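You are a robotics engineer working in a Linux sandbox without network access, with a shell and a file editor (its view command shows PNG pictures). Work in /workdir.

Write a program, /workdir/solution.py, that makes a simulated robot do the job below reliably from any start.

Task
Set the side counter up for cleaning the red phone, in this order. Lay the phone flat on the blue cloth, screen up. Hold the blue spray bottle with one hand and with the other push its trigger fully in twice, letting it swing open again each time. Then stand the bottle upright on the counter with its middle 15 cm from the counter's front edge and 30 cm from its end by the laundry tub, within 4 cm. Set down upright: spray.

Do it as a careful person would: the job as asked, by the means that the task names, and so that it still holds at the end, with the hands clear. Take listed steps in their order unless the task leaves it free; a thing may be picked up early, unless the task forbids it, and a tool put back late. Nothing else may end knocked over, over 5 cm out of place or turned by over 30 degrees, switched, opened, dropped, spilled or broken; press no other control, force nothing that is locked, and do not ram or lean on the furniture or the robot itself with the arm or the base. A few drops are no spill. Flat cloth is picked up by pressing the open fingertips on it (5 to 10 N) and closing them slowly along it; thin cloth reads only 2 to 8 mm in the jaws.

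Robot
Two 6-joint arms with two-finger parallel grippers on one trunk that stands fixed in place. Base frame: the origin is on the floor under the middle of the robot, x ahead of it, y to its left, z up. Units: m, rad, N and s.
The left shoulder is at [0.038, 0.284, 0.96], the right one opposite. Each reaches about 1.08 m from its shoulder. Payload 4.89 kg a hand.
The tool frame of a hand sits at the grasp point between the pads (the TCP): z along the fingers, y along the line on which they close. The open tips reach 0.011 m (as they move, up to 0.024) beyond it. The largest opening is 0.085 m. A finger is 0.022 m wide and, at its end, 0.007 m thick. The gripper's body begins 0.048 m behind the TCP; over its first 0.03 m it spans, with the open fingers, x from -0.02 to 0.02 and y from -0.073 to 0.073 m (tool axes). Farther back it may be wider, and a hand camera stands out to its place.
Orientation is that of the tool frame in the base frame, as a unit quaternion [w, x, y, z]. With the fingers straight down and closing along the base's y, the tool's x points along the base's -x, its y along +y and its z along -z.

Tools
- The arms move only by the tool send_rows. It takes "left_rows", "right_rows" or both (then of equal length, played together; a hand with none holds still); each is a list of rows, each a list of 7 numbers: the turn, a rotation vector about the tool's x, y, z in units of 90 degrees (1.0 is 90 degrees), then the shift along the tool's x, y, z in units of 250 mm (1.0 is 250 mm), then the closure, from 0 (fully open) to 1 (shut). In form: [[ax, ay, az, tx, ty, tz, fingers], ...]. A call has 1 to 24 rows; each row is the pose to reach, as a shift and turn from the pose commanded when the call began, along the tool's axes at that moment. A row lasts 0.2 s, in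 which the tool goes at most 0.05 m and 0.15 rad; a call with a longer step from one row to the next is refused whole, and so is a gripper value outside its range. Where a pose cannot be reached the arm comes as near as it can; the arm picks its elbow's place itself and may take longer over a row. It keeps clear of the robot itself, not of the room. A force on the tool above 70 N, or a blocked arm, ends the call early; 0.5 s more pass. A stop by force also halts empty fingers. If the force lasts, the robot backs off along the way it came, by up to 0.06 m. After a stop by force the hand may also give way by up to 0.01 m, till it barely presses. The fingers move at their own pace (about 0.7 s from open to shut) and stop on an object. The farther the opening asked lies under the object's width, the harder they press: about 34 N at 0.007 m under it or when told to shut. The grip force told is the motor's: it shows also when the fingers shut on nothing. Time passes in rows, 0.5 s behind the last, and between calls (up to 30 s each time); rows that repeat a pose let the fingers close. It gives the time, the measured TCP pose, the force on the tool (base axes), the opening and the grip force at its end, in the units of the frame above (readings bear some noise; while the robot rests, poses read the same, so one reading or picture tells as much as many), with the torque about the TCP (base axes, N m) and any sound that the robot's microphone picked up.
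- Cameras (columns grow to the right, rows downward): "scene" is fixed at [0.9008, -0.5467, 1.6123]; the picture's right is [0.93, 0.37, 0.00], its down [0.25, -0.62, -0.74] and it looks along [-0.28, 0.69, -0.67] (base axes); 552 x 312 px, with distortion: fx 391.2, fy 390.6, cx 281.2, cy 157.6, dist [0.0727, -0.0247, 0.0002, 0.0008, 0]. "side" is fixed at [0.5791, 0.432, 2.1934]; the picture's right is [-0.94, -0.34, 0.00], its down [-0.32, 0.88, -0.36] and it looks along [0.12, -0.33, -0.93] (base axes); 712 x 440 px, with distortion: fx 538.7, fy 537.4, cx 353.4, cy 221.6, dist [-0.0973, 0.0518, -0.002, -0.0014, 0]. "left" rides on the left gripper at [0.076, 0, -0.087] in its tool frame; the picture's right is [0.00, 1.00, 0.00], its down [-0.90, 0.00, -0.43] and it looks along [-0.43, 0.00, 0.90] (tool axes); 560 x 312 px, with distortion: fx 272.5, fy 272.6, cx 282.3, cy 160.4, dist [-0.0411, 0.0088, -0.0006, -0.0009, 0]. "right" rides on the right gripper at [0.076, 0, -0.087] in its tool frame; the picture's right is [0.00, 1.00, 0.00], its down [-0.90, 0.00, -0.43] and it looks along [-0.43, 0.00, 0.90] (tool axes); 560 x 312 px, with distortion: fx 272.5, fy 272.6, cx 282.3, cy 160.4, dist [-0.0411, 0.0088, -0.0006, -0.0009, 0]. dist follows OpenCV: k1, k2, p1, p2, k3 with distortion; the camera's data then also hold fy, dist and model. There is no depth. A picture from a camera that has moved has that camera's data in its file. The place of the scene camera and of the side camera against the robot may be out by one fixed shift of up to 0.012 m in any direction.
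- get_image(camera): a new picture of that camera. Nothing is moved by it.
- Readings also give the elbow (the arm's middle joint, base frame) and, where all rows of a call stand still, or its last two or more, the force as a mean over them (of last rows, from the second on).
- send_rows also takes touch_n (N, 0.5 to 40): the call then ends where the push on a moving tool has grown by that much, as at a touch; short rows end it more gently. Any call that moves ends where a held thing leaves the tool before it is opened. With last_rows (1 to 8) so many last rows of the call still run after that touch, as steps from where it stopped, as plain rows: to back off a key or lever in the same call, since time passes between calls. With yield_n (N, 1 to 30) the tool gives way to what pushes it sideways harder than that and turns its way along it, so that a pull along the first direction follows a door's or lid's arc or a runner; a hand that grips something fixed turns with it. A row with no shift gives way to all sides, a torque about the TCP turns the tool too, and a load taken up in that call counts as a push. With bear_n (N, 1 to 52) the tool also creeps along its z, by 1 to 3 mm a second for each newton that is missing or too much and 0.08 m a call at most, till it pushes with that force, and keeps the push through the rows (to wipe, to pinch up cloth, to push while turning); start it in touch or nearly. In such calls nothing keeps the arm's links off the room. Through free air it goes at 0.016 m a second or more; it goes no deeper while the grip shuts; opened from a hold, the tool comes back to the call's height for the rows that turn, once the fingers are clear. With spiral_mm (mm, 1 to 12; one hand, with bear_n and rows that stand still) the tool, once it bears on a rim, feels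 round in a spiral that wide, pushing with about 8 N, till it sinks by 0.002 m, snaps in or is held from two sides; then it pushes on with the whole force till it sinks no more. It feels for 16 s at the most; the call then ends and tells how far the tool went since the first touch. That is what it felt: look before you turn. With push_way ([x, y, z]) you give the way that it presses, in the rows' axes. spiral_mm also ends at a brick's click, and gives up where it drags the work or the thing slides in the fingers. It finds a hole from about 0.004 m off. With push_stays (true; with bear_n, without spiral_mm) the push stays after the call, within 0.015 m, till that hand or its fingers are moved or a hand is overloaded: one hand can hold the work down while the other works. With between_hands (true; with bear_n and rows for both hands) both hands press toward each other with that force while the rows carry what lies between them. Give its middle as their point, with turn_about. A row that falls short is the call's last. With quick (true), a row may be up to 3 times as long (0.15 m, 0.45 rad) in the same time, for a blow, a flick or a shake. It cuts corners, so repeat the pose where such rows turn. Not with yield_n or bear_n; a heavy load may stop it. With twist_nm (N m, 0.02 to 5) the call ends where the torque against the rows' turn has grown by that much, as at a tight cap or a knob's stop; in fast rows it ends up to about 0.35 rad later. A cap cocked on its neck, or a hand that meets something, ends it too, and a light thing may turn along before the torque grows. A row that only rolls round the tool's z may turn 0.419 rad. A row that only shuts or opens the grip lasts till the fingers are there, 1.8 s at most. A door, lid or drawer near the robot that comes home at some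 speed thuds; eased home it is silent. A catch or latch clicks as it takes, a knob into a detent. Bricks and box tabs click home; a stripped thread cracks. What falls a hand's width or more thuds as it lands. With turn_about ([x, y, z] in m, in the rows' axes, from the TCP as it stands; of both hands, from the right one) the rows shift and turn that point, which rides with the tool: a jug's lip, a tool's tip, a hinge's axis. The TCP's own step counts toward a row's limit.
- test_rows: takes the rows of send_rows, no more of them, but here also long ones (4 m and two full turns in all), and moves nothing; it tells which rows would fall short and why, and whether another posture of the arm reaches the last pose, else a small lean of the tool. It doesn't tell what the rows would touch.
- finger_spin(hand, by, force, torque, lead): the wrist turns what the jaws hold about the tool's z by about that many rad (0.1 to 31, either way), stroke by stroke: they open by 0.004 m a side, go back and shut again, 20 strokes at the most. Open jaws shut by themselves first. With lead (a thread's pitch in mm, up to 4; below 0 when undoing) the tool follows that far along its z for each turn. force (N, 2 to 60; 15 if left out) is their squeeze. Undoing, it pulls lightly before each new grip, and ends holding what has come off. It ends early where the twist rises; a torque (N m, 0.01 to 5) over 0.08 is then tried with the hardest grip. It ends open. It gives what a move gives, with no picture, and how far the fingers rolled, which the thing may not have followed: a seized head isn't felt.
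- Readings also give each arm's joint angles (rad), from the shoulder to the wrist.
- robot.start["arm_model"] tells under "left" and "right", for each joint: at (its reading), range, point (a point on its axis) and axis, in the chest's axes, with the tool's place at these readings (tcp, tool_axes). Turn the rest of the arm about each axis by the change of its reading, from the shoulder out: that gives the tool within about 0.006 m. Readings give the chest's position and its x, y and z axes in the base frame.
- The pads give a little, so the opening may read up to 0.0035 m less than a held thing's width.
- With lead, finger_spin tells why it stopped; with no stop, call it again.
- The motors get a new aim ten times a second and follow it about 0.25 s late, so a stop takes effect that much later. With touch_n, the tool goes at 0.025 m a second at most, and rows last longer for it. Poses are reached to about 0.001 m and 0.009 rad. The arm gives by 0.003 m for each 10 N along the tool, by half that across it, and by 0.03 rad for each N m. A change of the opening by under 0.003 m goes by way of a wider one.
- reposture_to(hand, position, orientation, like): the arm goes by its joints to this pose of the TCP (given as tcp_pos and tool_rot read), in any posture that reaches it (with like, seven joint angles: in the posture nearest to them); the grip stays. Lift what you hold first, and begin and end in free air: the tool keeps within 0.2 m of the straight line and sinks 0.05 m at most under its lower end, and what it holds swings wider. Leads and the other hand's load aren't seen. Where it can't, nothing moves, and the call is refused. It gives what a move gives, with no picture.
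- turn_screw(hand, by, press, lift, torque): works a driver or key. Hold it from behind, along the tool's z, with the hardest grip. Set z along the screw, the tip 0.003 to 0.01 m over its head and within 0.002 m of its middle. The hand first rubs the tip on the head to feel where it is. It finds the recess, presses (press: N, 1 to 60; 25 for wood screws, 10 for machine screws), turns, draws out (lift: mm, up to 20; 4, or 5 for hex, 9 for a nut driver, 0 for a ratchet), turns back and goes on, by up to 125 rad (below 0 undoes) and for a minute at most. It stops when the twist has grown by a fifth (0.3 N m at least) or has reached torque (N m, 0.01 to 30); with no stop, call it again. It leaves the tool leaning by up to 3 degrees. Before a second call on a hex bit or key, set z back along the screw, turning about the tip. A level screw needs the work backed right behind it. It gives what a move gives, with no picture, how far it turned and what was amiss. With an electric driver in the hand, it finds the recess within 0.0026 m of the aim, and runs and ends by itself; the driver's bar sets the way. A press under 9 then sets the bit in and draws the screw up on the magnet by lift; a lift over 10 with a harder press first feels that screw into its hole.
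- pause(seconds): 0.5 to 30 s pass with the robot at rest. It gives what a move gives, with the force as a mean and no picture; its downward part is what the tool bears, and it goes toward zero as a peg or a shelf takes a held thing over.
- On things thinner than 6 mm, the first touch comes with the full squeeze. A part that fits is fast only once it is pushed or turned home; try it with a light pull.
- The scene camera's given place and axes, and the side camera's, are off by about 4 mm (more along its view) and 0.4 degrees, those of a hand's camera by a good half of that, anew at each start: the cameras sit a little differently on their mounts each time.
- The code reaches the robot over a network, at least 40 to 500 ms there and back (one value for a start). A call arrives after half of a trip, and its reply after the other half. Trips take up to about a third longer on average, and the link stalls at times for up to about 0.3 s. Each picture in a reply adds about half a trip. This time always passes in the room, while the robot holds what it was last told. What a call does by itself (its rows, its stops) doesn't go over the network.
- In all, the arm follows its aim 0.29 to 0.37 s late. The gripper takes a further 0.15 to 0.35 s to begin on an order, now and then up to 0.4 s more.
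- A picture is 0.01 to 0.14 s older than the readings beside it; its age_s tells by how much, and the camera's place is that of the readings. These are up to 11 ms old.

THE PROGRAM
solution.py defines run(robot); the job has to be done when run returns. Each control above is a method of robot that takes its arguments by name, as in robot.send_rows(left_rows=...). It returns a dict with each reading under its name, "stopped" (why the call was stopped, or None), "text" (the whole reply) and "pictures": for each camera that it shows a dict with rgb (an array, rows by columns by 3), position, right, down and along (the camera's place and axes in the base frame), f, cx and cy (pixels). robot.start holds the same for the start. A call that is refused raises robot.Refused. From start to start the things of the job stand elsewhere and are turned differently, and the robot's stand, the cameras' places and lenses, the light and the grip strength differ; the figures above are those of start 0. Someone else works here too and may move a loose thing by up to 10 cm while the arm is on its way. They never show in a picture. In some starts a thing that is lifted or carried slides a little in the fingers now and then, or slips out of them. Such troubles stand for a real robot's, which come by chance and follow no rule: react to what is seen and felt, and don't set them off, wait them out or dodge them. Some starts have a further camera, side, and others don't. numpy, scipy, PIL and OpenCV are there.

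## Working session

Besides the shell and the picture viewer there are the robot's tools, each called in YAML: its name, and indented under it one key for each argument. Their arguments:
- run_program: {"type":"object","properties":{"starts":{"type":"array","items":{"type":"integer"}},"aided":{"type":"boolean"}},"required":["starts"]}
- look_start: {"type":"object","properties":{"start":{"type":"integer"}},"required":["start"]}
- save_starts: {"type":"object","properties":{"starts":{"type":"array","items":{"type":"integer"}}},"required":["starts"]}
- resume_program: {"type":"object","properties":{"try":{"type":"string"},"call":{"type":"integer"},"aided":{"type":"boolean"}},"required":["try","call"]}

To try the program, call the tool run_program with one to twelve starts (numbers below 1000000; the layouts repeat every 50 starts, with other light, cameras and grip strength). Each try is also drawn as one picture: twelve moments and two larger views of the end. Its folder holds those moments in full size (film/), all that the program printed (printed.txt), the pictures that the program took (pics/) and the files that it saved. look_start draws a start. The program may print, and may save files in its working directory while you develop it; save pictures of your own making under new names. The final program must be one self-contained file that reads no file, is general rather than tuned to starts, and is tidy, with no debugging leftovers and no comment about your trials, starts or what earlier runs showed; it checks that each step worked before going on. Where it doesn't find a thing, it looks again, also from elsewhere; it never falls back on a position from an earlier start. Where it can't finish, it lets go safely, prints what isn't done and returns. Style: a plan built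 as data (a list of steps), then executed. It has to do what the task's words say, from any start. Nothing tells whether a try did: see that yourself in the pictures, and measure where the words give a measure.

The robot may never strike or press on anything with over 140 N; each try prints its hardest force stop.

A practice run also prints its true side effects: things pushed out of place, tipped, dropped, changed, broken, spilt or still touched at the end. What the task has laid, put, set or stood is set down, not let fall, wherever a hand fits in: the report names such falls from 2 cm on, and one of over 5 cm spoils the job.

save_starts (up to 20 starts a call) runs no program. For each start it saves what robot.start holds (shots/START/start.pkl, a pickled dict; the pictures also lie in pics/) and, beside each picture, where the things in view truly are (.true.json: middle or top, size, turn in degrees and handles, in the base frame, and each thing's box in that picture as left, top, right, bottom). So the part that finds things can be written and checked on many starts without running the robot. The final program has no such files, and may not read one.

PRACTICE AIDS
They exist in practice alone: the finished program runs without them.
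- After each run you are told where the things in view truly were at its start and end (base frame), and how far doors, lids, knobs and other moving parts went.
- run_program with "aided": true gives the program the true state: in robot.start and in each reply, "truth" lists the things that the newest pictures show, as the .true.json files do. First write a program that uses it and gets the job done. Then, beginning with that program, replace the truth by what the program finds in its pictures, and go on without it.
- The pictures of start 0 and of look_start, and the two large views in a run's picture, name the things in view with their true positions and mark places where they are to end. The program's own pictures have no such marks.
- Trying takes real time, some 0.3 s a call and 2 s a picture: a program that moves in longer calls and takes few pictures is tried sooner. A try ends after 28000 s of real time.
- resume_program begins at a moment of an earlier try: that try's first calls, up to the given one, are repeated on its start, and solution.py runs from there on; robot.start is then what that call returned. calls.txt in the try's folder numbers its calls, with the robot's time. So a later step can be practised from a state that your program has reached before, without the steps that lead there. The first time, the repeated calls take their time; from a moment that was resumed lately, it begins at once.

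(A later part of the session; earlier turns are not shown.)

```bash
cd /workdir && cat dev/p2_truth.py dev/fake.py dev/base.py dev/logmont.py dev/mont.py dev/summ.py
```

```text
import pickle
np.set_printoptions(precision=4, suppress=True, linewidth=200)


class Eyes:
    """Aided stand-in: takes the pictures, answers from the truth."""
    def __init__(self, body):
        self.body, self.log, self.truth = body, [], {}
        self.cameras = list(body.now["pictures"])
        self.absorb(body.now, "start")

    def absorb(self, reply, tag):
        fresh = {t["name"]: t for t in reply.get("truth", [])}
        self.truth.update(fresh)
        for cam, pic in reply["pictures"].items():
            self.log.append(dict(cam=cam, tag=tag, pic=pic, truth=fresh, st={k: v for k, v in self.body.now.items() if k not in ("pictures", "truth", "text")}))
        f = lambda n: (fresh[n]["centre"], fresh[n].get("yaw"), fresh[n].get("tilt")) if n in fresh else None
        print("   T", tag, list(reply["pictures"]), self.body.now["t"], "ph", f("red phone"), "cl", fresh.get("screen cloth", {}).get("centre"), "bo", f("alcohol spray"), fresh.get("alcohol spray trigger", {}).get("now"))

    def look(self, cams, tag="look"):
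        for cam in cams:
            self.absorb(self.body.call("get_image", camera=cam), tag)

    def place(self, name):
        if name == "phone":
            t = self.truth["red phone"]; return np.array([*t["centre"][:2], t["centre"][2] - 0.004, deg(t["yaw"] + 90)])
        if name == "cloth":
            t = self.truth["screen cloth"]; d = np.subtract(t["corners"][0], t["corners"][1]); return np.array([*t["centre"][:2], 0.896, np.arctan2(d[1], d[0])])
        t = self.truth["alcohol spray"]; yaw = deg(t["yaw"] + 180)
        return np.append(np.array(t["centre"]) - 0.0095 * heading(yaw) - 0.1122 * UP, yaw)

    def survey(self, job):
        for index in ((2, 1, 0) if job.counter is None else (0,)):
            for hand in HANDS:
                job.travel(hand, job.viewpoint(hand, index)); self.look([hand], f"view{index}")
            if job.counter is None:
                job.counter = placed([0.6, self.truth["side counter"]["top"][1] + 0.38, 0.896, 0])
                job.places = {n: self.place(n) for n in ("phone", "cloth", "bottle")}
        self.look([c for c in self.cameras if c not in HANDS], "view0")
        job.places = {n: self.place(n) for n in ("phone", "cloth", "bottle")}

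    def refit(self, name, place, hand):
        self.look([hand], "refit " + name)
        new = self.place(name)
        if np.linalg.norm(new[:2] - place[:2]) > 0.02: return None
        if name == "phone": new[3] = place[3] + wrap(2 * (new[3] - place[3])) / 2
        return new

    def note(self, hand):
        self.look([hand], "note")

    def held_bottle(self, bottle, hand):
        self.look([hand], "held")
        t, g = self.truth["alcohol spray"], self.truth.get("alcohol spray trigger")
        c = np.array(t["centre"]); a = np.array(g["axis"]); a = unit(a * np.sign(a @ bottle[:3, 1]))
        v = np.array(g["pivot"]) - c; v = unit(v - a * (v @ a))
        z = Rotation.from_rotvec(-a * np.arctan2(0.027, 0.0908)).apply(v)
        at = frame(z, np.cross(a, z), c)
        return shifted(at, at[:3, :3] @ [-0.0095, 0, -0.1122]), deg(g["now"])

    def save(self):
        pickle.dump(self.log, open("log.pkl", "wb"))
"""kinematic dry run of the aided build, on saved or random layouts"""
import sys,json,glob,pickle,time,io,contextlib,importlib.util
import numpy as np
def load(path='solution.py'):
    sp=importlib.util.spec_from_file_location('sol',path); m=importlib.util.module_from_spec(sp); sp.loader.exec_module(m); return m
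class Fake:
    class Refused(Exception): pass
    def __init__(s,m,n,seed=None):
        s.m=m; s.start=pickle.load(open(f'shots/{n}/start.pkl','rb')); T={}
        for f in glob.glob(f'shots/{n}/pics/*.true.json'):
            for t in json.load(open(f))['things']: T[t['name']]=t
        s.T=T; s.dy=T['side counter']['top'][1]-0.13
        p=T['red phone']; b=T['alcohol spray']; yaw=np.radians(b['yaw']+180)
        s.P={'phone':m.placed([*p['centre'][:2],0.896,np.radians(p['yaw']+90)]),'bottle':m.placed([*(np.array(b['centre'])-0.0095*m.heading(yaw))[:2],0.896,yaw])}
        if seed is not None:
            r=np.random.default_rng(seed); cl=np.array(T['screen cloth']['centre'][:2])
            while 1:
                a=np.array([r.uniform(0.64,0.95),r.uniform(-0.03,0.28)+s.dy]); c=np.array([r.uniform(0.64,0.99),r.uniform(-0.08,0.28)+s.dy]); ya,yc=r.uniform(-np.pi,np.pi,2)
                if np.linalg.norm(a-c)>0.14 and np.linalg.norm(a-cl)>0.17 and np.linalg.norm(c-cl)>0.118 and c[0]+0.026+0.033*max(np.cos(yc),-0.5*np.cos(yc))<1.017: break
            s.P={'phone':m.placed([*a,0.896,ya]),'bottle':m.placed([*c,0.896,yc])}
        s.P0={k:m.place_of(v).round(3) for k,v in s.P.items()}
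        s.hold=None; s.st=dict(s.start); s.arms={h:m.Arm(s.start,h) for h in m.HANDS}; s.start['truth']=s.truth(); s.rows=0; s.picks=[]; s.cl={'left':0,'right':0}
    def truth(s):
        m=s.m; T=s.T; p=m.place_of(s.P['phone']); T['red phone'].update(centre=list((p[:3]+[0,0,0.004]).round(4)),yaw=round(np.degrees(p[3])-90,1))
        B=s.P['bottle']; T['alcohol spray'].update(centre=list((B@[0.0095,0,0.1122,1])[:3].round(4)),yaw=round(np.degrees(m.place_of(B)[3])+180,1))
        T['alcohol spray trigger'].update(axis=list(B[:3,1]),pivot=list((B@[0.0365,0,0.203,1])[:3]))
        return [dict(t) for t in T.values()]
    def tool(s,h):
        w,x,y,z=s.st[h+'_tool_rot']; return s.m.pose(s.m.Rotation.from_quat([x,y,z,w]).as_matrix(),s.st[h+'_tcp_pos'])
    def send_rows(s,**k):
        m=s.m; s.st['stopped']=None
        for h in m.HANDS:
            if h+'_rows' not in k: continue
            B=s.tool(h); last=np.eye(4); assert len(k[h+'_rows'])<=24
            for r in k[h+'_rows']:
                D=m.pose(m.Rotation.from_rotvec(np.array(r[:3])*np.pi/2).as_matrix(),np.array(r[3:6])*0.25)
                assert np.linalg.norm(D[:3,3]-last[:3,3])<0.05 and np.linalg.norm(m.turn_between(D,last))<0.15,'long row'
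                last=D; T=B@D; s.rows+=1; s.st['t']=round(s.st['t']+0.2,1)
                if 'touch_n' in k:
                    low=(T@s.hold[2])[2,3] if s.hold and s.hold[0]==h else m.moved(T,np.array([(x,0,0.011) for x in(-0.011,0.011)]))[:,2].min()
                    if low<0.896: T=m.shifted(T,[0,0,0.896-low]); s.st['stopped']='touch'
                a=s.arms[h]; lo,hi=a.low.copy(),a.high.copy(); a.low=lo-0.08; a.high=hi+0.08; q=a.joints(T); a.low,a.high=lo,hi
                assert np.isfinite(q).all(),'unreachable row'
                x,y,z,w=m.Rotation.from_matrix(T[:3,:3]).as_quat()
                s.st[h+'_tcp_pos']=list(T[:3,3]); s.st[h+'_tool_rot']=[w,x,y,z]; s.st[h+'_joint angles']=list(np.insert(q,2,0))
                if s.hold and s.hold[0]==h: s.P[s.hold[1]]=T@s.hold[2]
                if s.st['stopped']: break
            c=r[6]
            if c!=s.cl[h]:
                s.cl[h]=c; w=0.085*(1-c)
                if s.hold and s.hold[0]==h: s.hold=None
                if c==1:
                    for n,pt,ww in(('phone',[0,0,0.015,1],0.073),('bottle',[0,0,0.171,1],0.033),('bottle',[0,0,0.147,1],0.026)):
                        if np.linalg.norm((s.P[n]@pt)[:3]-T[:3,3])<0.018:
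                            s.hold=(h,n,np.linalg.inv(T)@s.P[n]); w=ww; z=s.hold[2][2,:3]; s.picks.append(f'{h[0]}:{n}{ww*1000:.0f} p{np.degrees(np.arcsin(-T[2,2])):.0f} h{np.degrees(np.arctan2(z[1],z[0])):.0f}'); break
                s.st[h+'_grip_width']=w
        return s.out()
    def out(s):
        m=s.m
        for h in m.HANDS:
            F=np.zeros(3)
            if s.hold and s.hold[0]==h and s.P[s.hold[1]][2,3]>0.9: F[2]=-{'phone':1.8,'bottle':5.3}[s.hold[1]]
            if s.hold and s.hold[0]!=h and s.hold[1]=='bottle':
                p=(np.linalg.inv(s.P['bottle'])@s.tool(h))[:3,3]
                if abs(p[1])<0.03 and p[0]<0.06: F=s.P['bottle'][:3,0]*(5+(0.06-p[0])*900)
            s.st[h+'_wrist_force']=list(F)
        return dict(s.st,pictures={},truth=s.truth())
    def get_image(s,camera): return dict(s.out(),pictures={camera:None})
    def pause(s,**k): return s.out()
def one(a):
    m=load(a[2]); m.Eyes.save=lambda s:0; f=Fake(m,a[0],a[1]); buf=io.StringIO(); t=time.time()
    try:
        with contextlib.redirect_stdout(buf): m.run(f)
    except Exception as e:
        import traceback; buf.write('SETBACK crash '+traceback.format_exc().replace('\n',' | ')[-700:])
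    bad=[l for l in buf.getvalue().split('\n') if 'SETBACK' in l or 'etback' in l or 'not done' in l.lower()]
    return f'{a[0]} {a[1]} {time.time()-t:.0f}s rows {f.rows} ph {f.P0["phone"][[0,1,3]]} bo {f.P0["bottle"][[0,1,3]]} {f.picks} {bad}'
if __name__=='__main__':
    from multiprocessing import Pool
    a,b=int(sys.argv[2]),int(sys.argv[3])
    jobs=[(n%20,n if sys.argv[1]=='rand' else None,sys.argv[4] if len(sys.argv)>4 else 'solution.py') for n in range(a,b)]
    with Pool(2) as p:
        for r in p.imap(one,jobs): print(r,flush=True)
import numpy as np, cv2, pickle, time
from scipy.spatial.transform import Rotation as Rot, Slerp

def unit(v):
    v=np.asarray(v,float); return v/np.linalg.norm(v,axis=-1,keepdims=True)
def pose(R,p):
    T=np.eye(4); T[:3,:3]=R; T[:3,3]=p; return T
def frame(z,x,p):
    z=unit(z); x=np.asarray(x,float); x=unit(x-z*(x@z)); return pose(np.column_stack([x,np.cross(z,x),z]),p)
def shifted(T,d):
    T=T.copy(); T[:3,3]+=d; return T
def along(T,d):
    return shifted(T,T[:3,:3]@np.asarray(d,float))
UP=np.array([0,0,1.])
class Arm:
    def __init__(s,start,hand):
        m=start['arm_model'][hand]; s.hand=hand
        s.M=np.array([1,1 if hand=='left' else -1,1.])
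        P=np.array(m['point'])*s.M; s.chest=np.array(start['chest position'])
        s.P0=P[0]; l=unit(np.array(m['axis'][1])*np.array([s.M[1],1,s.M[1]]))
        flat=lambda v: np.linalg.norm(v-l*(v@l))
        s.a1=flat(P[3]-P[1]); s.a2=flat(P[4]-P[3]); s.d4=-(P[5]-P[0])@l
        a5=unit(np.array(m['axis'][5])*np.array([s.M[1],1,s.M[1]])); tcp=np.array(m['tcp'])*s.M
        s.d5=(tcp-P[5])@a5; s.d6=np.linalg.norm(tcp-P[5]-a5*s.d5)
        s.lim=np.array(m['range'])[[0,1,3,4,5,6]]
    def ik(s,T,flip=1):
        R=T[:3,:3]*s.M[:,None]*s.M[None,:]; p=(T[:3,3]-s.chest)*s.M-s.P0
        z=R[:,2]; W=p-s.d6*z; r=np.hypot(W[0],W[1])
        psi=np.arctan2(W[1],W[0])+np.arcsin(s.d4/r)
        f=np.array([np.cos(psi),np.sin(psi),0]); l=np.array([-f[1],f[0],0])
        j5=flip*np.arccos(np.clip(-z@l,-1,1)); n=(z+np.cos(j5)*l)/np.sin(j5); a5=np.cross(n,l)
        phi=np.arctan2(-a5[2],a5@f); V=W-s.d5*a5; u,v=V@f,V[2]
        c=(u*u+v*v-s.a1**2-s.a2**2)/(2*s.a1*s.a2)
        if abs(c)>1: return None
        j3=np.arccos(c); j1=np.arctan2(u,v)-np.arctan2(s.a2*np.sin(j3),s.a1+s.a2*c)
        j4=(j1+j3-phi-s.lim[3,0])%(2*np.pi)+s.lim[3,0]
        j6=np.arctan2(R[:,0]@np.cross(z,a5),-R[:,0]@a5)
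        return np.array([-psi,j1,j3,j4,j5,j6])
    def fk(s,q):
        psi=-q[0]; f=np.array([np.cos(psi),np.sin(psi),0]); l=np.array([-f[1],f[0],0])
        V=s.a1*(np.sin(q[1])*f+np.cos(q[1])*UP)+s.a2*(np.sin(q[1]+q[2])*f+np.cos(q[1]+q[2])*UP)
        phi=q[1]+q[2]-q[3]; a5=np.cos(phi)*f-np.sin(phi)*UP; n=-np.cos(phi)*UP-np.sin(phi)*f
        z=np.sin(q[4])*n-np.cos(q[4])*l; x=-a5*np.cos(q[5])+np.cross(z,a5)*np.sin(q[5])
        p=s.P0+V-s.d4*l+s.d5*a5+s.d6*z; R=np.column_stack([x,np.cross(z,x),z])
        return pose(R*s.M[:,None]*s.M[None,:],p*s.M+s.chest)

class Bot:
    def __init__(s,robot):
        s.r=robot; s.st=dict(robot.start); s.arm={h:Arm(robot.start,h) for h in('left','right')} if 'arm_model' in robot.start else None
        s.grip={h:0.0 for h in('left','right')}; s.log=[]
    def T(s,h):
        w,x,y,z=s.st[h+'_tool_rot']; return pose(Rot.from_quat([x,y,z,w]).as_matrix(),s.st[h+'_tcp_pos'])
    def q(s,h): return np.array(s.st[h+'_joint angles'])[[0,1,3,4,5,6]]
    def call(s,name,**k):
        r=getattr(s.r,name)(**k); s.st.update(r); s.last=r
        if r.get('stopped'): print('STOP',name,r['stopped'])
        return r
    def rows(s,h,Ts,**k):
        for i in range(0,len(Ts),24):
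            B=np.linalg.inv(s.T(h)); rows=[]
            for T in Ts[i:i+24]:
                D=B@T; rows.append([*(Rot.from_matrix(D[:3,:3]).as_rotvec()/(np.pi/2)),*(D[:3,3]/0.25),s.grip[h]])
            r=s.call('send_rows',**{h+'_rows':[[float(a) for a in w] for w in rows]},**k)
            if r['stopped']: break
        return r
    def line(s,h,T,step=0.03,**k):
        A=s.T(h); rv=Rot.from_matrix(A[:3,:3].T@T[:3,:3]).as_rotvec(); d=T[:3,3]-A[:3,3]
        n=int(max(1,np.ceil(np.linalg.norm(d)/step),np.ceil(np.linalg.norm(rv)/0.12)))
        return s.rows(h,[pose(A[:3,:3]@Rot.from_rotvec(rv*i/n).as_matrix(),A[:3,3]+d*i/n) for i in range(1,n+1)],**k)
    def joint(s,h,T):
        a=s.arm[h]; q0=s.q(h); q1=a.ik(T)
        assert q1 is not None,'unreachable'
        n=int(np.ceil(np.abs(q1-q0).max()/0.03))+1
        P=[a.fk(q0+(q1-q0)*i/n) for i in range(1,n+1)]; out=[]; last=s.T(h)
        for i,Tn in enumerate(P):
            nx=P[min(i+1,n-1)]
            if i==n-1 or np.linalg.norm(nx[:3,3]-last[:3,3])>0.04 or Rot.from_matrix(last[:3,:3].T@nx[:3,:3]).magnitude()>0.12: out.append(Tn); last=Tn
        return s.rows(h,out)
    def fingers(s,h,c):
        s.grip[h]=c; return s.call('send_rows',**{h+'_rows':[[0,0,0,0,0,0,c]]})
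    def pic(s,cam,tag=''):
        r=s.call('get_image',camera=cam); p=r['pictures'][cam]
        s.log.append(dict(cam=cam,tag=tag,pic=p,truth=r.get('truth'),st={k:v for k,v in s.st.items() if k not in('pictures','truth','text')}))
        return p
    def save(s): pickle.dump(s.log,open('log.pkl','wb'))
CAMP=np.array([0.076,0,-0.087]); CAMZ=unit([-0.43,0,0.9])
def look_pose(eye,target,up):
    """tool pose whose camera sits at eye, looks at target; tool +x toward up"""
    C=frame(np.asarray(target)-eye,up,eye); K=frame(CAMZ,[1,0,0],CAMP)
    return C@np.linalg.inv(K)
def project(p,X):
    X=np.asarray(X,float)-p['position']; z=X@p['along']; x=X@p['right']/z; y=X@p['down']/z
    k1,k2,p1,p2,k3=p.get('dist',np.zeros(5)); r=x*x+y*y; g=1+r*(k1+r*(k2+r*k3))
    return np.stack([p['f']*(x*g+2*p1*x*y+p2*(r+2*x*x))+p['cx'],p.get('fy',p['f'])*(y*g+p1*(r+2*y*y)+2*p2*x*y)+p['cy']],-1)
def rays(p,uv):
    K=np.array([[p['f'],0,p['cx']],[0,p.get('fy',p['f']),p['cy']],[0,0,1]])
    n=cv2.undistortPoints(np.asarray(uv,float).reshape(-1,1,2),K,np.asarray(p.get('dist',np.zeros(5)),float)).reshape(-1,2)
    return n[:,:1]*p['right']+n[:,1:]*p['down']+p['along']
def on_plane(p,uv,z):
    d=rays(p,uv); return p['position']+d*((z-p['position'][2])/d[:,2:])

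def seg(a,b,r,n): return [(*(np.asarray(a,float)+(np.asarray(b,float)-a)*t),r) for t in np.linspace(0,1,n)]
HAND=np.array(seg([0,0,-0.25],[0,0,-0.11],0.045,5)+seg([0,-0.05,-0.062],[0,0.05,-0.062],0.027,4)+seg([-0.043,0,-0.115],[-0.043,0,-0.09],0.03,2)+[(0.078,0,-0.1,0.026)]
   +seg([0,0.052,-0.035],[0,0.046,0.0],0.015,3)+seg([0,-0.052,-0.035],[0,-0.046,0.0],0.015,3))
def spheres(a,q):
    psi=-q[0]; f=np.array([np.cos(psi),np.sin(psi),0]); l=np.array([-f[1],f[0],0])
    E=a.P0+a.a1*(np.sin(q[1])*f+np.cos(q[1])*UP); V=E+a.a2*(np.sin(q[1]+q[2])*f+np.cos(q[1]+q[2])*UP)
    phi=q[1]+q[2]-q[3]; a5=np.cos(phi)*f-np.sin(phi)*UP
    S=np.array(seg(a.P0-0.138*l,E-0.138*l,0.06,7)+seg(E,V,0.05,8)+seg(V+0.02*l,V-a.d4*l,0.048,4)+seg(V-a.d4*l-0.02*a5,V-a.d4*l+a.d5*a5,0.048,4))
    S[:,:3]=S[:,:3]*a.M+a.chest; T=a.fk(q); H=HAND.copy(); H[:,:3]=H[:,:3]@T[:3,:3].T+T[:3,3]
    return np.vstack([S,H])
def boxdist(S,lo,hi):
    d=np.maximum(np.maximum(np.array(lo)-S[:,:3],S[:,:3]-hi),0); return (np.linalg.norm(d,axis=1)-S[:,3]).min()
def room(dy=0):
    return [([0.6,-0.6+dy,0],[1.2,1.2,0.896]),([1.01,-0.085+dy,0],[1.2,0.32+dy,1.195]),([0.92,-0.555+dy,0],[1.2,-0.18+dy,1.03]),([0.65,0.355+dy,0],[0.99,0.54+dy,1.045]),([1.2,-2,0],[2,2,3])]
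def clear(a,q,boxes):
    S=spheres(a,q); return min(boxdist(S,*b) for b in boxes)
def okq(a,q): return q is not None and (q>a.lim[:,0]+0.05).all() and (q<a.lim[:,1]-0.05).all() and q[2]>0.3 and abs(np.sin(q[4]))>0.3
def best_look(a,eye,tg,boxes,q0):
    best=None
    for r in np.arange(0,6.28,0.2):
        T=look_pose(np.array(eye,float),tg,[np.cos(r),np.sin(r),0.3*np.cos(r+1)]); q=a.ik(T)
        if not okq(a,q) or clear(a,q,boxes)<0.02: continue
        if min(clear(a,q0+(q-q0)*t,boxes) for t in np.linspace(0,1,20))<0.015: continue
        c=np.linalg.norm(q-q0)
        if best is None or c<best[0]: best=(c,T,q)
    return best
import pickle,sys,numpy as np,cv2,glob
fs=sorted(glob.glob(sys.argv[1]+'/pics/*.png'))
if len(sys.argv)>3: fs=[f for f in fs if any(a in f.split('/')[-1] for a in sys.argv[3:])]
ims=[]
for f in fs:
    im=cv2.imread(f); im=cv2.resize(im,(560,int(im.shape[0]*560/im.shape[1]))) if im.shape[1]!=560 else im
    cv2.putText(im,f.split('/')[-1][:-4],(5,20),0,0.6,(0,0,255),2); ims.append(im)
h=max(i.shape[0] for i in ims); w=560
c=3; r=(len(ims)+c-1)//c
M=np.zeros((r*h,c*w,3),np.uint8)
for k,i in enumerate(ims): M[k//c*h:k//c*h+i.shape[0],k%c*w:k%c*w+i.shape[1]]=i
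cv2.imwrite(sys.argv[2],M)
import pickle,sys,numpy as np,cv2
cam=sys.argv[1]; ns=[int(a) for a in sys.argv[3:]]
ims=[]
for n in ns:
    s=pickle.load(open(f'shots/{n}/start.pkl','rb'))
    if cam not in s['pictures']: continue
    im=s['pictures'][cam]['rgb'].copy()
    cv2.putText(im,str(n),(5,25),0,0.9,(255,0,0),2)
    ims.append(im)
h=max(i.shape[0] for i in ims); w=max(i.shape[1] for i in ims)
c=3; r=(len(ims)+c-1)//c
M=np.zeros((r*h,c*w,3),np.uint8)
for k,i in enumerate(ims): M[k//c*h:k//c*h+i.shape[0],k%c*w:k%c*w+i.shape[1]]=i
cv2.imwrite(sys.argv[2],M[...,::-1])
import pickle,json,glob,sys,os,numpy as np
for n in sorted(int(d) for d in os.listdir('shots')):
    s=pickle.load(open(f'shots/{n}/start.pkl','rb'))
    T={}
    for f in glob.glob(f'shots/{n}/pics/*.true.json'):
        for t in json.load(open(f))['things']: T[t['name']]=t
    print(n,list(s['pictures']),'L',s['left_tcp_pos'],'R',s['right_tcp_pos'],s['chest position'])
    for k,t in T.items():
        print('    ',{a:b for a,b in t.items() if a not in('box','moves','now','shut_open')})
```

View /workdir/start0/pics/000_side.png

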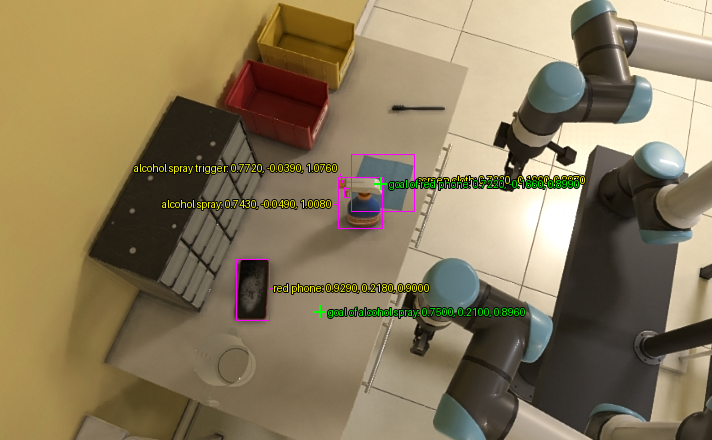

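View /workdir/start0/pics/000_scene.png

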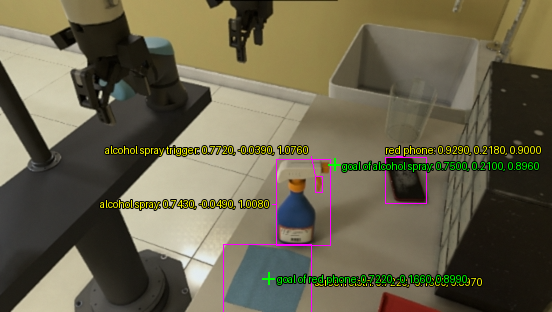

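```bash
cd /workdir && export OMP_NUM_THREADS=1 OPENBLAS_NUM_THREADS=1 && cat src/p1.py dev/p2_truth.py src/p3.py > solution.py && time python3 dev/fake.py saved 0 20
```

```text
0 None 16s rows 32 ph [ 0.929  0.218 -1.222] bo [ 0.734 -0.052  0.349] [] ['SETBACK no way to bring the phone to the cloth']
1 None 14s rows 306 ph [0.67  0.166 1.606] bo [0.887 0.078 0.82 ] ['r:phone73 p84 h-0', 'r:bottle33 p30 h0'] []
2 None 12s rows 298 ph [ 0.722  0.13  -1.484] bo [ 0.879  0.262 -0.244] ['l:phone73 p84 h-0', 'l:bottle33 p40 h-0'] []
3 None 89s rows 31 ph [ 0.817  0.191 -0.803] bo [ 0.733 -0.023 -1.99 ] [] ['SETBACK no way to bring the phone to the cloth']
4 None 18s rows 377 ph [0.669 0.092 1.222] bo [0.915 0.066 2.234] ['r:phone73 p90 h-0', 'r:bottle26 p18 h-60', 'r:bottle33 p30 h-0'] []
5 None 15s rows 382 ph [0.886 0.116 3.142] bo [ 0.99   0.022 -1.571] ['l:phone73 p78 h180', 'l:bottle26 p12 h70', 'l:bottle33 p50 h-0'] []
6 None 14s rows 311 ph [0.759 0.086 1.187] bo [0.884 0.033 0.803] ['r:phone73 p84 h0', 'r:bottle33 p30 h-0'] []
7 None 15s rows 373 ph [0.663 0.203 2.81 ] bo [0.898 0.027 1.815] ['l:phone73 p78 h180', 'r:bottle26 p18 h-45', 'r:bottle33 p30 h0'] []
8 None 12s rows 296 ph [0.705 0.115 1.082] bo [ 0.828 -0.019  1.239] ['r:phone73 p84 h-0', 'r:bottle33 p40 h0'] []
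9 None 13s rows 311 ph [0.682 0.091 2.461] bo [0.937 0.056 0.436] ['r:phone73 p90 h-0', 'r:bottle33 p30 h0'] []
10 None 17s rows 322 ph [ 0.873  0.187 -0.908] bo [ 0.91   0.046 -0.471] ['l:phone73 p78 h-0', 'l:bottle33 p40 h0'] []
11 None 13s rows 298 ph [0.781 0.021 2.321] bo [ 0.932 -0.079 -0.576] ['r:phone73 p84 h180', 'l:bottle33 p30 h-0'] []
12 None 16s rows 296 ph [ 0.72   0.112 -1.257] bo [ 0.843  0.045 -0.175] ['l:phone73 p78 h-0', 'l:bottle33 p30 h0'] []
13 None 19s rows 373 ph [ 0.795  0.159 -0.96 ] bo [ 0.849 -0.059  2.007] ['l:phone73 p78 h-0', 'r:bottle26 p18 h-60', 'r:bottle33 p30 h0'] []
14 None 10s rows 301 ph [0.689 0.211 2.409] bo [ 0.838  0.    -1.379] ['l:phone73 p84 h-180', 'l:bottle33 p50 h0'] []
15 None 25s rows 318 ph [0.681 0.154 1.955] bo [ 0.636 -0.038 -0.384] ['l:phone73 p48 h-180', 'l:bottle33 p30 h-0'] []
16 None 11s rows 299 ph [ 0.643  0.138 -1.222] bo [ 0.88   0.094 -0.838] ['r:phone73 p90 h0', 'l:bottle33 p50 h-0'] []
17 None 1s rows 31 ph [ 0.893  0.151 -0.209] bo [ 0.657  0.063 -1.693] [] ['SETBACK no way to bring the phone to the cloth']
18 None 11s rows 379 ph [ 0.733 -0.026  0.314] bo [ 0.94   0.006 -3.054] ['r:phone73 p90 h0', 'r:bottle26 p18 h180', 'l:bottle33 p50 h0'] []
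19 None 9s rows 397 ph [ 0.909 -0.024 -1.274] bo [ 0.898  0.208 -1.902] ['l:phone73 p60 h-0', 'r:bottle26 p18 h-180', 'l:bottle33 p50 h0'] []
real	3m0.590s
user	5m44.965s
sys	0m2.338s
```

run_program:
  starts: [1,4]
  aided: true

```text
start 1: the program ran to its end; ended at 173 s after 150 calls; force stops 0; side effects: none; picture: runs/004_start1/film.png
truly, at the start (base frame, m): red phone middle [0.67, 0.166, 0.9], turned 2.0 degrees; screen cloth middle [0.722, -0.166, 0.897]; alcohol spray middle [0.893, 0.085, 1.008], turned -133.0 degrees; alcohol spray trigger middle [0.914, 0.107, 1.076], turned to -0.0 degrees (shut 0.0, open 20.0); side counter top [0.78, 0.13, 0.896], turned 0.0 degrees; measuring jug middle [0.806, 0.42, 0.968], turned 90.0 degrees
truly, at the end (base frame, m): red phone middle [0.722, -0.166, 0.901], turned 6.0 degrees; screen cloth middle [0.722, -0.166, 0.896]; alcohol spray middle [0.754, 0.21, 1.008], turned -129.0 degrees; alcohol spray trigger middle [0.773, 0.234, 1.076], turned to -0.0 degrees (shut 0.0, open 20.0); side counter top [0.78, 0.13, 0.896], turned 0.0 degrees
truly, parts that move: alcohol spray trigger turns from 0 (shut) to 20 (open) degrees: -0 at the start, -0 to 20 on the way, -0 at the end; supply cupboard drawer slides from 0 (shut) to 475 (open) mm: 0 at the start, 0 to 0 on the way, 0 at the end; third second parts cabinet drawer slides from 0 (shut) to 125 (open) mm: 0 at the start, 0 to 0 on the way, 0 at the end; bottom second parts cabinet drawer slides from 0 (shut) to 125 (open) mm: 0 at the start, 0 to 0 on the way, 0 at the end; second second parts cabinet drawer slides from 0 (shut) to 125 (open) mm: 0 at the start, 0 to 0 on the way, 0 at the end; third third parts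 cabinet drawer slides from 0 (shut) to 125 (open) mm: 0 at the start, 0 to 0 on the way, 0 at the end; third left parts cabinet drawer slides from 0 (shut) to 125 (open) mm: 0 at the start, 0 to 0 on the way, 0 at the end; bottom third parts cabinet drawer slides from 0 (shut) to 125 (open) mm: 0 at the start, 0 to 0 on the way, 0 at the end
5, 1.039], -133.0, 0) 3.9
PUSH 5.5 0.0665
   T held ['left'] 123.1 ph ([0.722, -0.166, 0.901], 6.0, 0) cl [0.722, -0.166, 0.896] bo ([0.805, 0.095, 1.039], -133.0, 0) 7.6
PUSH 7.2 0.0641
   T held ['left'] 125.3 ph ([0.722, -0.166, 0.901], 6.0, 0) cl [0.722, -0.166, 0.896] bo ([0.805, 0.095, 1.039], -133.0, 0) 10.5
PUSH 7.4 0.0624
   T held ['left'] 127.6 ph ([0.722, -0.166, 0.901], 6.0, 0) cl [0.722, -0.166, 0.896] bo ([0.804, 0.095, 1.039], -133.0, 0) 13.0
PUSH 9.2 0.0599
   T held ['left'] 129.8 ph ([0.722, -0.166, 0.901], 6.0, 0) cl [0.722, -0.166, 0.896] bo ([0.804, 0.094, 1.039], -133.0, 0) 16.6
PUSH 9.5 0.0572
   T held ['left'] 132.1 ph ([0.722, -0.166, 0.901], 6.0, 0) cl [0.722, -0.166, 0.896] bo ([0.804, 0.094, 1.039], -133.0, 0) 20.0
PUSH 15.4 0.0574
   T held ['left'] 134.4 ph ([0.722, -0.166, 0.901], 6.0, 0) cl [0.722, -0.166, 0.896] bo ([0.803, 0.093, 1.04], -133.0, 0) 20.0
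PUSH 16.0 0.0546
   T held ['left'] 136.6 ph ([0.722, -0.166, 0.901], 6.0, 0) cl [0.722, -0.166, 0.896] bo ([0.803, 0.091, 1.04], -129.0, 0) 20.0
PUSH 18.7 0.0545
   T held ['left'] 138.9 ph ([0.722, -0.166, 0.901], 6.0, 0) cl [0.722, -0.166, 0.896] bo ([0.802, 0.09, 1.04], -129.0, 0) 20.0
PUSH 23.7 0.0544
   T held ['left'] 141.2 ph ([0.722, -0.166, 0.901], 6.0, 0) cl [0.722, -0.166, 0.896] bo ([0.801, 0.089, 1.04], -128.0, 0) 20.0
   T held ['left'] 145.5 ph ([0.722, -0.166, 0.901], 6.0, 0) cl [0.722, -0.166, 0.896] bo ([0.805, 0.095, 1.038], -129.0, 0) -0.0
STEP stand the bottle in its place 153.8
HELD bottle 0.0322 5.3 25.0
   T note ['right'] 157.6 ph ([0.722, -0.166, 0.901], 6.0, 0) cl [0.722, -0.166, 0.896] bo ([0.751, 0.211, 1.039], -129.0, 1) -0.0
DOWN True 9.999999999998899e-05 [0.5, 0.1, -1.8]
   T note ['right'] 162.1 ph ([0.722, -0.166, 0.901], 6.0, 0) cl [0.722, -0.166, 0.896] bo ([0.752, 0.211, 1.009], -129.0, 1) -0.0
   T note ['right'] 167.6 ph ([0.722, -0.166, 0.901], 6.0, 0) cl [0.722, -0.166, 0.896] bo ([0.754, 0.21, 1.008], -129.0, 0) -0.0
   T view0 ['left'] 172.3 ph ([0.722, -0.166, 0.901], 6.0, 0) cl [0.722, -0.166, 0.896] bo ([0.754, 0.21, 1.008], -129.0, 0) -0.0
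   T view0 ['right'] 172.3 ph ([0.722, -0.166, 0.901], 6.0, 0) cl [0.722, -0.166, 0.896] bo ([0.754, 0.21, 1.008], -129.0, 0) -0.0
   T view0 ['scene'] 172.3 ph ([0.722, -0.166, 0.901], 6.0, 0) cl [0.722, -0.166, 0.896] bo ([0.754, 0.21, 1.008], -129.0, 0) -0.0
   T view0 ['side'] 172.3 ph ([0.722, -0.166, 0.901], 6.0, 0) cl [0.722, -0.166, 0.896] bo ([0.754, 0.21, 1.008], -129.0, 0) -0.0

start 4: the program ran to its end; ended at 215 s after 178 calls; force stops 0; side effects: none; picture: runs/004_start4/film.png
truly, at the start (base frame, m): red phone middle [0.669, 0.092, 0.9], turned -20.0 degrees; screen cloth middle [0.722, -0.116, 0.897]; alcohol spray middle [0.909, 0.073, 1.008], turned -52.0 degrees; alcohol spray trigger middle [0.89, 0.097, 1.076], turned to -0.0 degrees (shut 0.0, open 20.0); side counter top [0.78, 0.18, 0.896], turned 0.0 degrees; measuring jug middle [0.72, 0.47, 0.968], turned 90.0 degrees
truly, at the end (base frame, m): red phone middle [0.722, -0.115, 0.901], turned -24.0 degrees; screen cloth middle [0.722, -0.116, 0.896]; alcohol spray middle [0.752, 0.263, 1.008], turned -114.0 degrees; alcohol spray trigger middle [0.765, 0.291, 1.076], turned to -0.0 degrees (shut 0.0, open 20.0); side counter top [0.78, 0.18, 0.896], turned 0.0 degrees
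truly, parts that move: alcohol spray trigger turns from 0 (shut) to 20 (open) degrees: -0 at the start, -0 to 20 on the way, -0 at the end; supply cupboard drawer slides from 0 (shut) to 475 (open) mm: 0 at the start, 0 to 0 on the way, 0 at the end; top stock unit drawer slides from 0 (shut) to 475 (open) mm: 0 at the start, 0 to 0 on the way, 0 at the end; third third parts cabinet drawer slides from 0 (shut) to 125 (open) mm: 0 at the start, 0 to 0 on the way, 0 at the end; third right parts cabinet drawer slides from 0 (shut) to 125 (open) mm: 0 at the start, 0 to 0 on the way, 0 at the end; bottom third parts cabinet drawer slides from 0 (shut) to 125 (open) mm: 0 at the start, 0 to 0 on the way, 0 at the end; second third parts cabinet drawer slides from 0 (shut) to 125 (open) mm: 0 at the start, 0 to 0 on the way, 0 at the end; bottom right parts cabinet drawer slides from 0 (shut) to 125 (open) mm: 0 at the start, 0 to 0 on the way, 0 at the end
8
   T held ['left'] 164.5 ph ([0.722, -0.115, 0.901], -24.0, 0) cl [0.722, -0.116, 0.896] bo ([0.804, 0.107, 1.038], -113.0, 0) 6.9
PUSH 6.5 0.0654
   T held ['left'] 166.9 ph ([0.722, -0.115, 0.901], -24.0, 0) cl [0.722, -0.116, 0.896] bo ([0.804, 0.107, 1.038], -113.0, 0) 10.4
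PUSH 8.2 0.0625
   T held ['left'] 169.2 ph ([0.722, -0.115, 0.901], -24.0, 0) cl [0.722, -0.116, 0.896] bo ([0.804, 0.107, 1.039], -113.0, 0) 14.8
PUSH 9.0 0.061
   T held ['left'] 171.5 ph ([0.722, -0.115, 0.901], -24.0, 0) cl [0.722, -0.116, 0.896] bo ([0.804, 0.106, 1.038], -113.0, 0) 17.1
PUSH 10.6 0.0591
   T held ['left'] 173.9 ph ([0.722, -0.115, 0.901], -24.0, 0) cl [0.722, -0.116, 0.896] bo ([0.803, 0.106, 1.038], -113.0, 0) 19.9
PUSH 13.9 0.0588
   T held ['left'] 176.3 ph ([0.722, -0.115, 0.901], -24.0, 0) cl [0.722, -0.116, 0.896] bo ([0.804, 0.105, 1.039], -113.0, 0) 20.0
PUSH 15.5 0.058
   T held ['left'] 178.6 ph ([0.722, -0.115, 0.901], -24.0, 0) cl [0.722, -0.116, 0.896] bo ([0.803, 0.103, 1.039], -111.0, 0) 20.0
PUSH 17.9 0.0572
   T held ['left'] 181.0 ph ([0.722, -0.115, 0.901], -24.0, 0) cl [0.722, -0.116, 0.896] bo ([0.803, 0.102, 1.039], -110.0, 0) 20.0
PUSH 23.3 0.057
   T held ['left'] 183.3 ph ([0.722, -0.115, 0.901], -24.0, 0) cl [0.722, -0.116, 0.896] bo ([0.803, 0.1, 1.039], -109.0, 0) 20.0
   T held ['left'] 187.8 ph ([0.722, -0.115, 0.901], -24.0, 0) cl [0.722, -0.116, 0.896] bo ([0.803, 0.109, 1.038], -109.0, 1) -0.0
STEP stand the bottle in its place 195.8
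HELD bottle 0.0325 5.3 28.6
   T note ['right'] 200.0 ph ([0.722, -0.115, 0.901], -24.0, 0) cl [0.722, -0.116, 0.896] bo ([0.751, 0.263, 1.038], -114.0, 1) -0.0
DOWN True 0.000500000000000167 [-1.0, 0.2, -3.1]
   T note ['right'] 204.4 ph ([0.722, -0.115, 0.901], -24.0, 0) cl [0.722, -0.116, 0.896] bo ([0.752, 0.262, 1.009], -114.0, 1) -0.0
   T note ['right'] 209.1 ph ([0.722, -0.115, 0.901], -24.0, 0) cl [0.722, -0.116, 0.896] bo ([0.752, 0.263, 1.008], -114.0, 0) -0.0
   T view0 ['left'] 214.0 ph ([0.722, -0.115, 0.901], -24.0, 0) cl [0.722, -0.116, 0.896] bo ([0.752, 0.263, 1.008], -114.0, 0) -0.0
   T view0 ['right'] 214.0 ph ([0.722, -0.115, 0.901], -24.0, 0) cl [0.722, -0.116, 0.896] bo ([0.752, 0.263, 1.008], -114.0, 0) -0.0
   T view0 ['scene'] 214.0 ph ([0.722, -0.115, 0.901], -24.0, 0) cl [0.722, -0.116, 0.896] bo ([0.752, 0.263, 1.008], -114.0, 0) -0.0
   T view0 ['side'] 214.0 ph ([0.722, -0.115, 0.901], -24.0, 0) cl [0.722, -0.116, 0.896] bo ([0.752, 0.263, 1.008], -114.0, 0) -0.0
```

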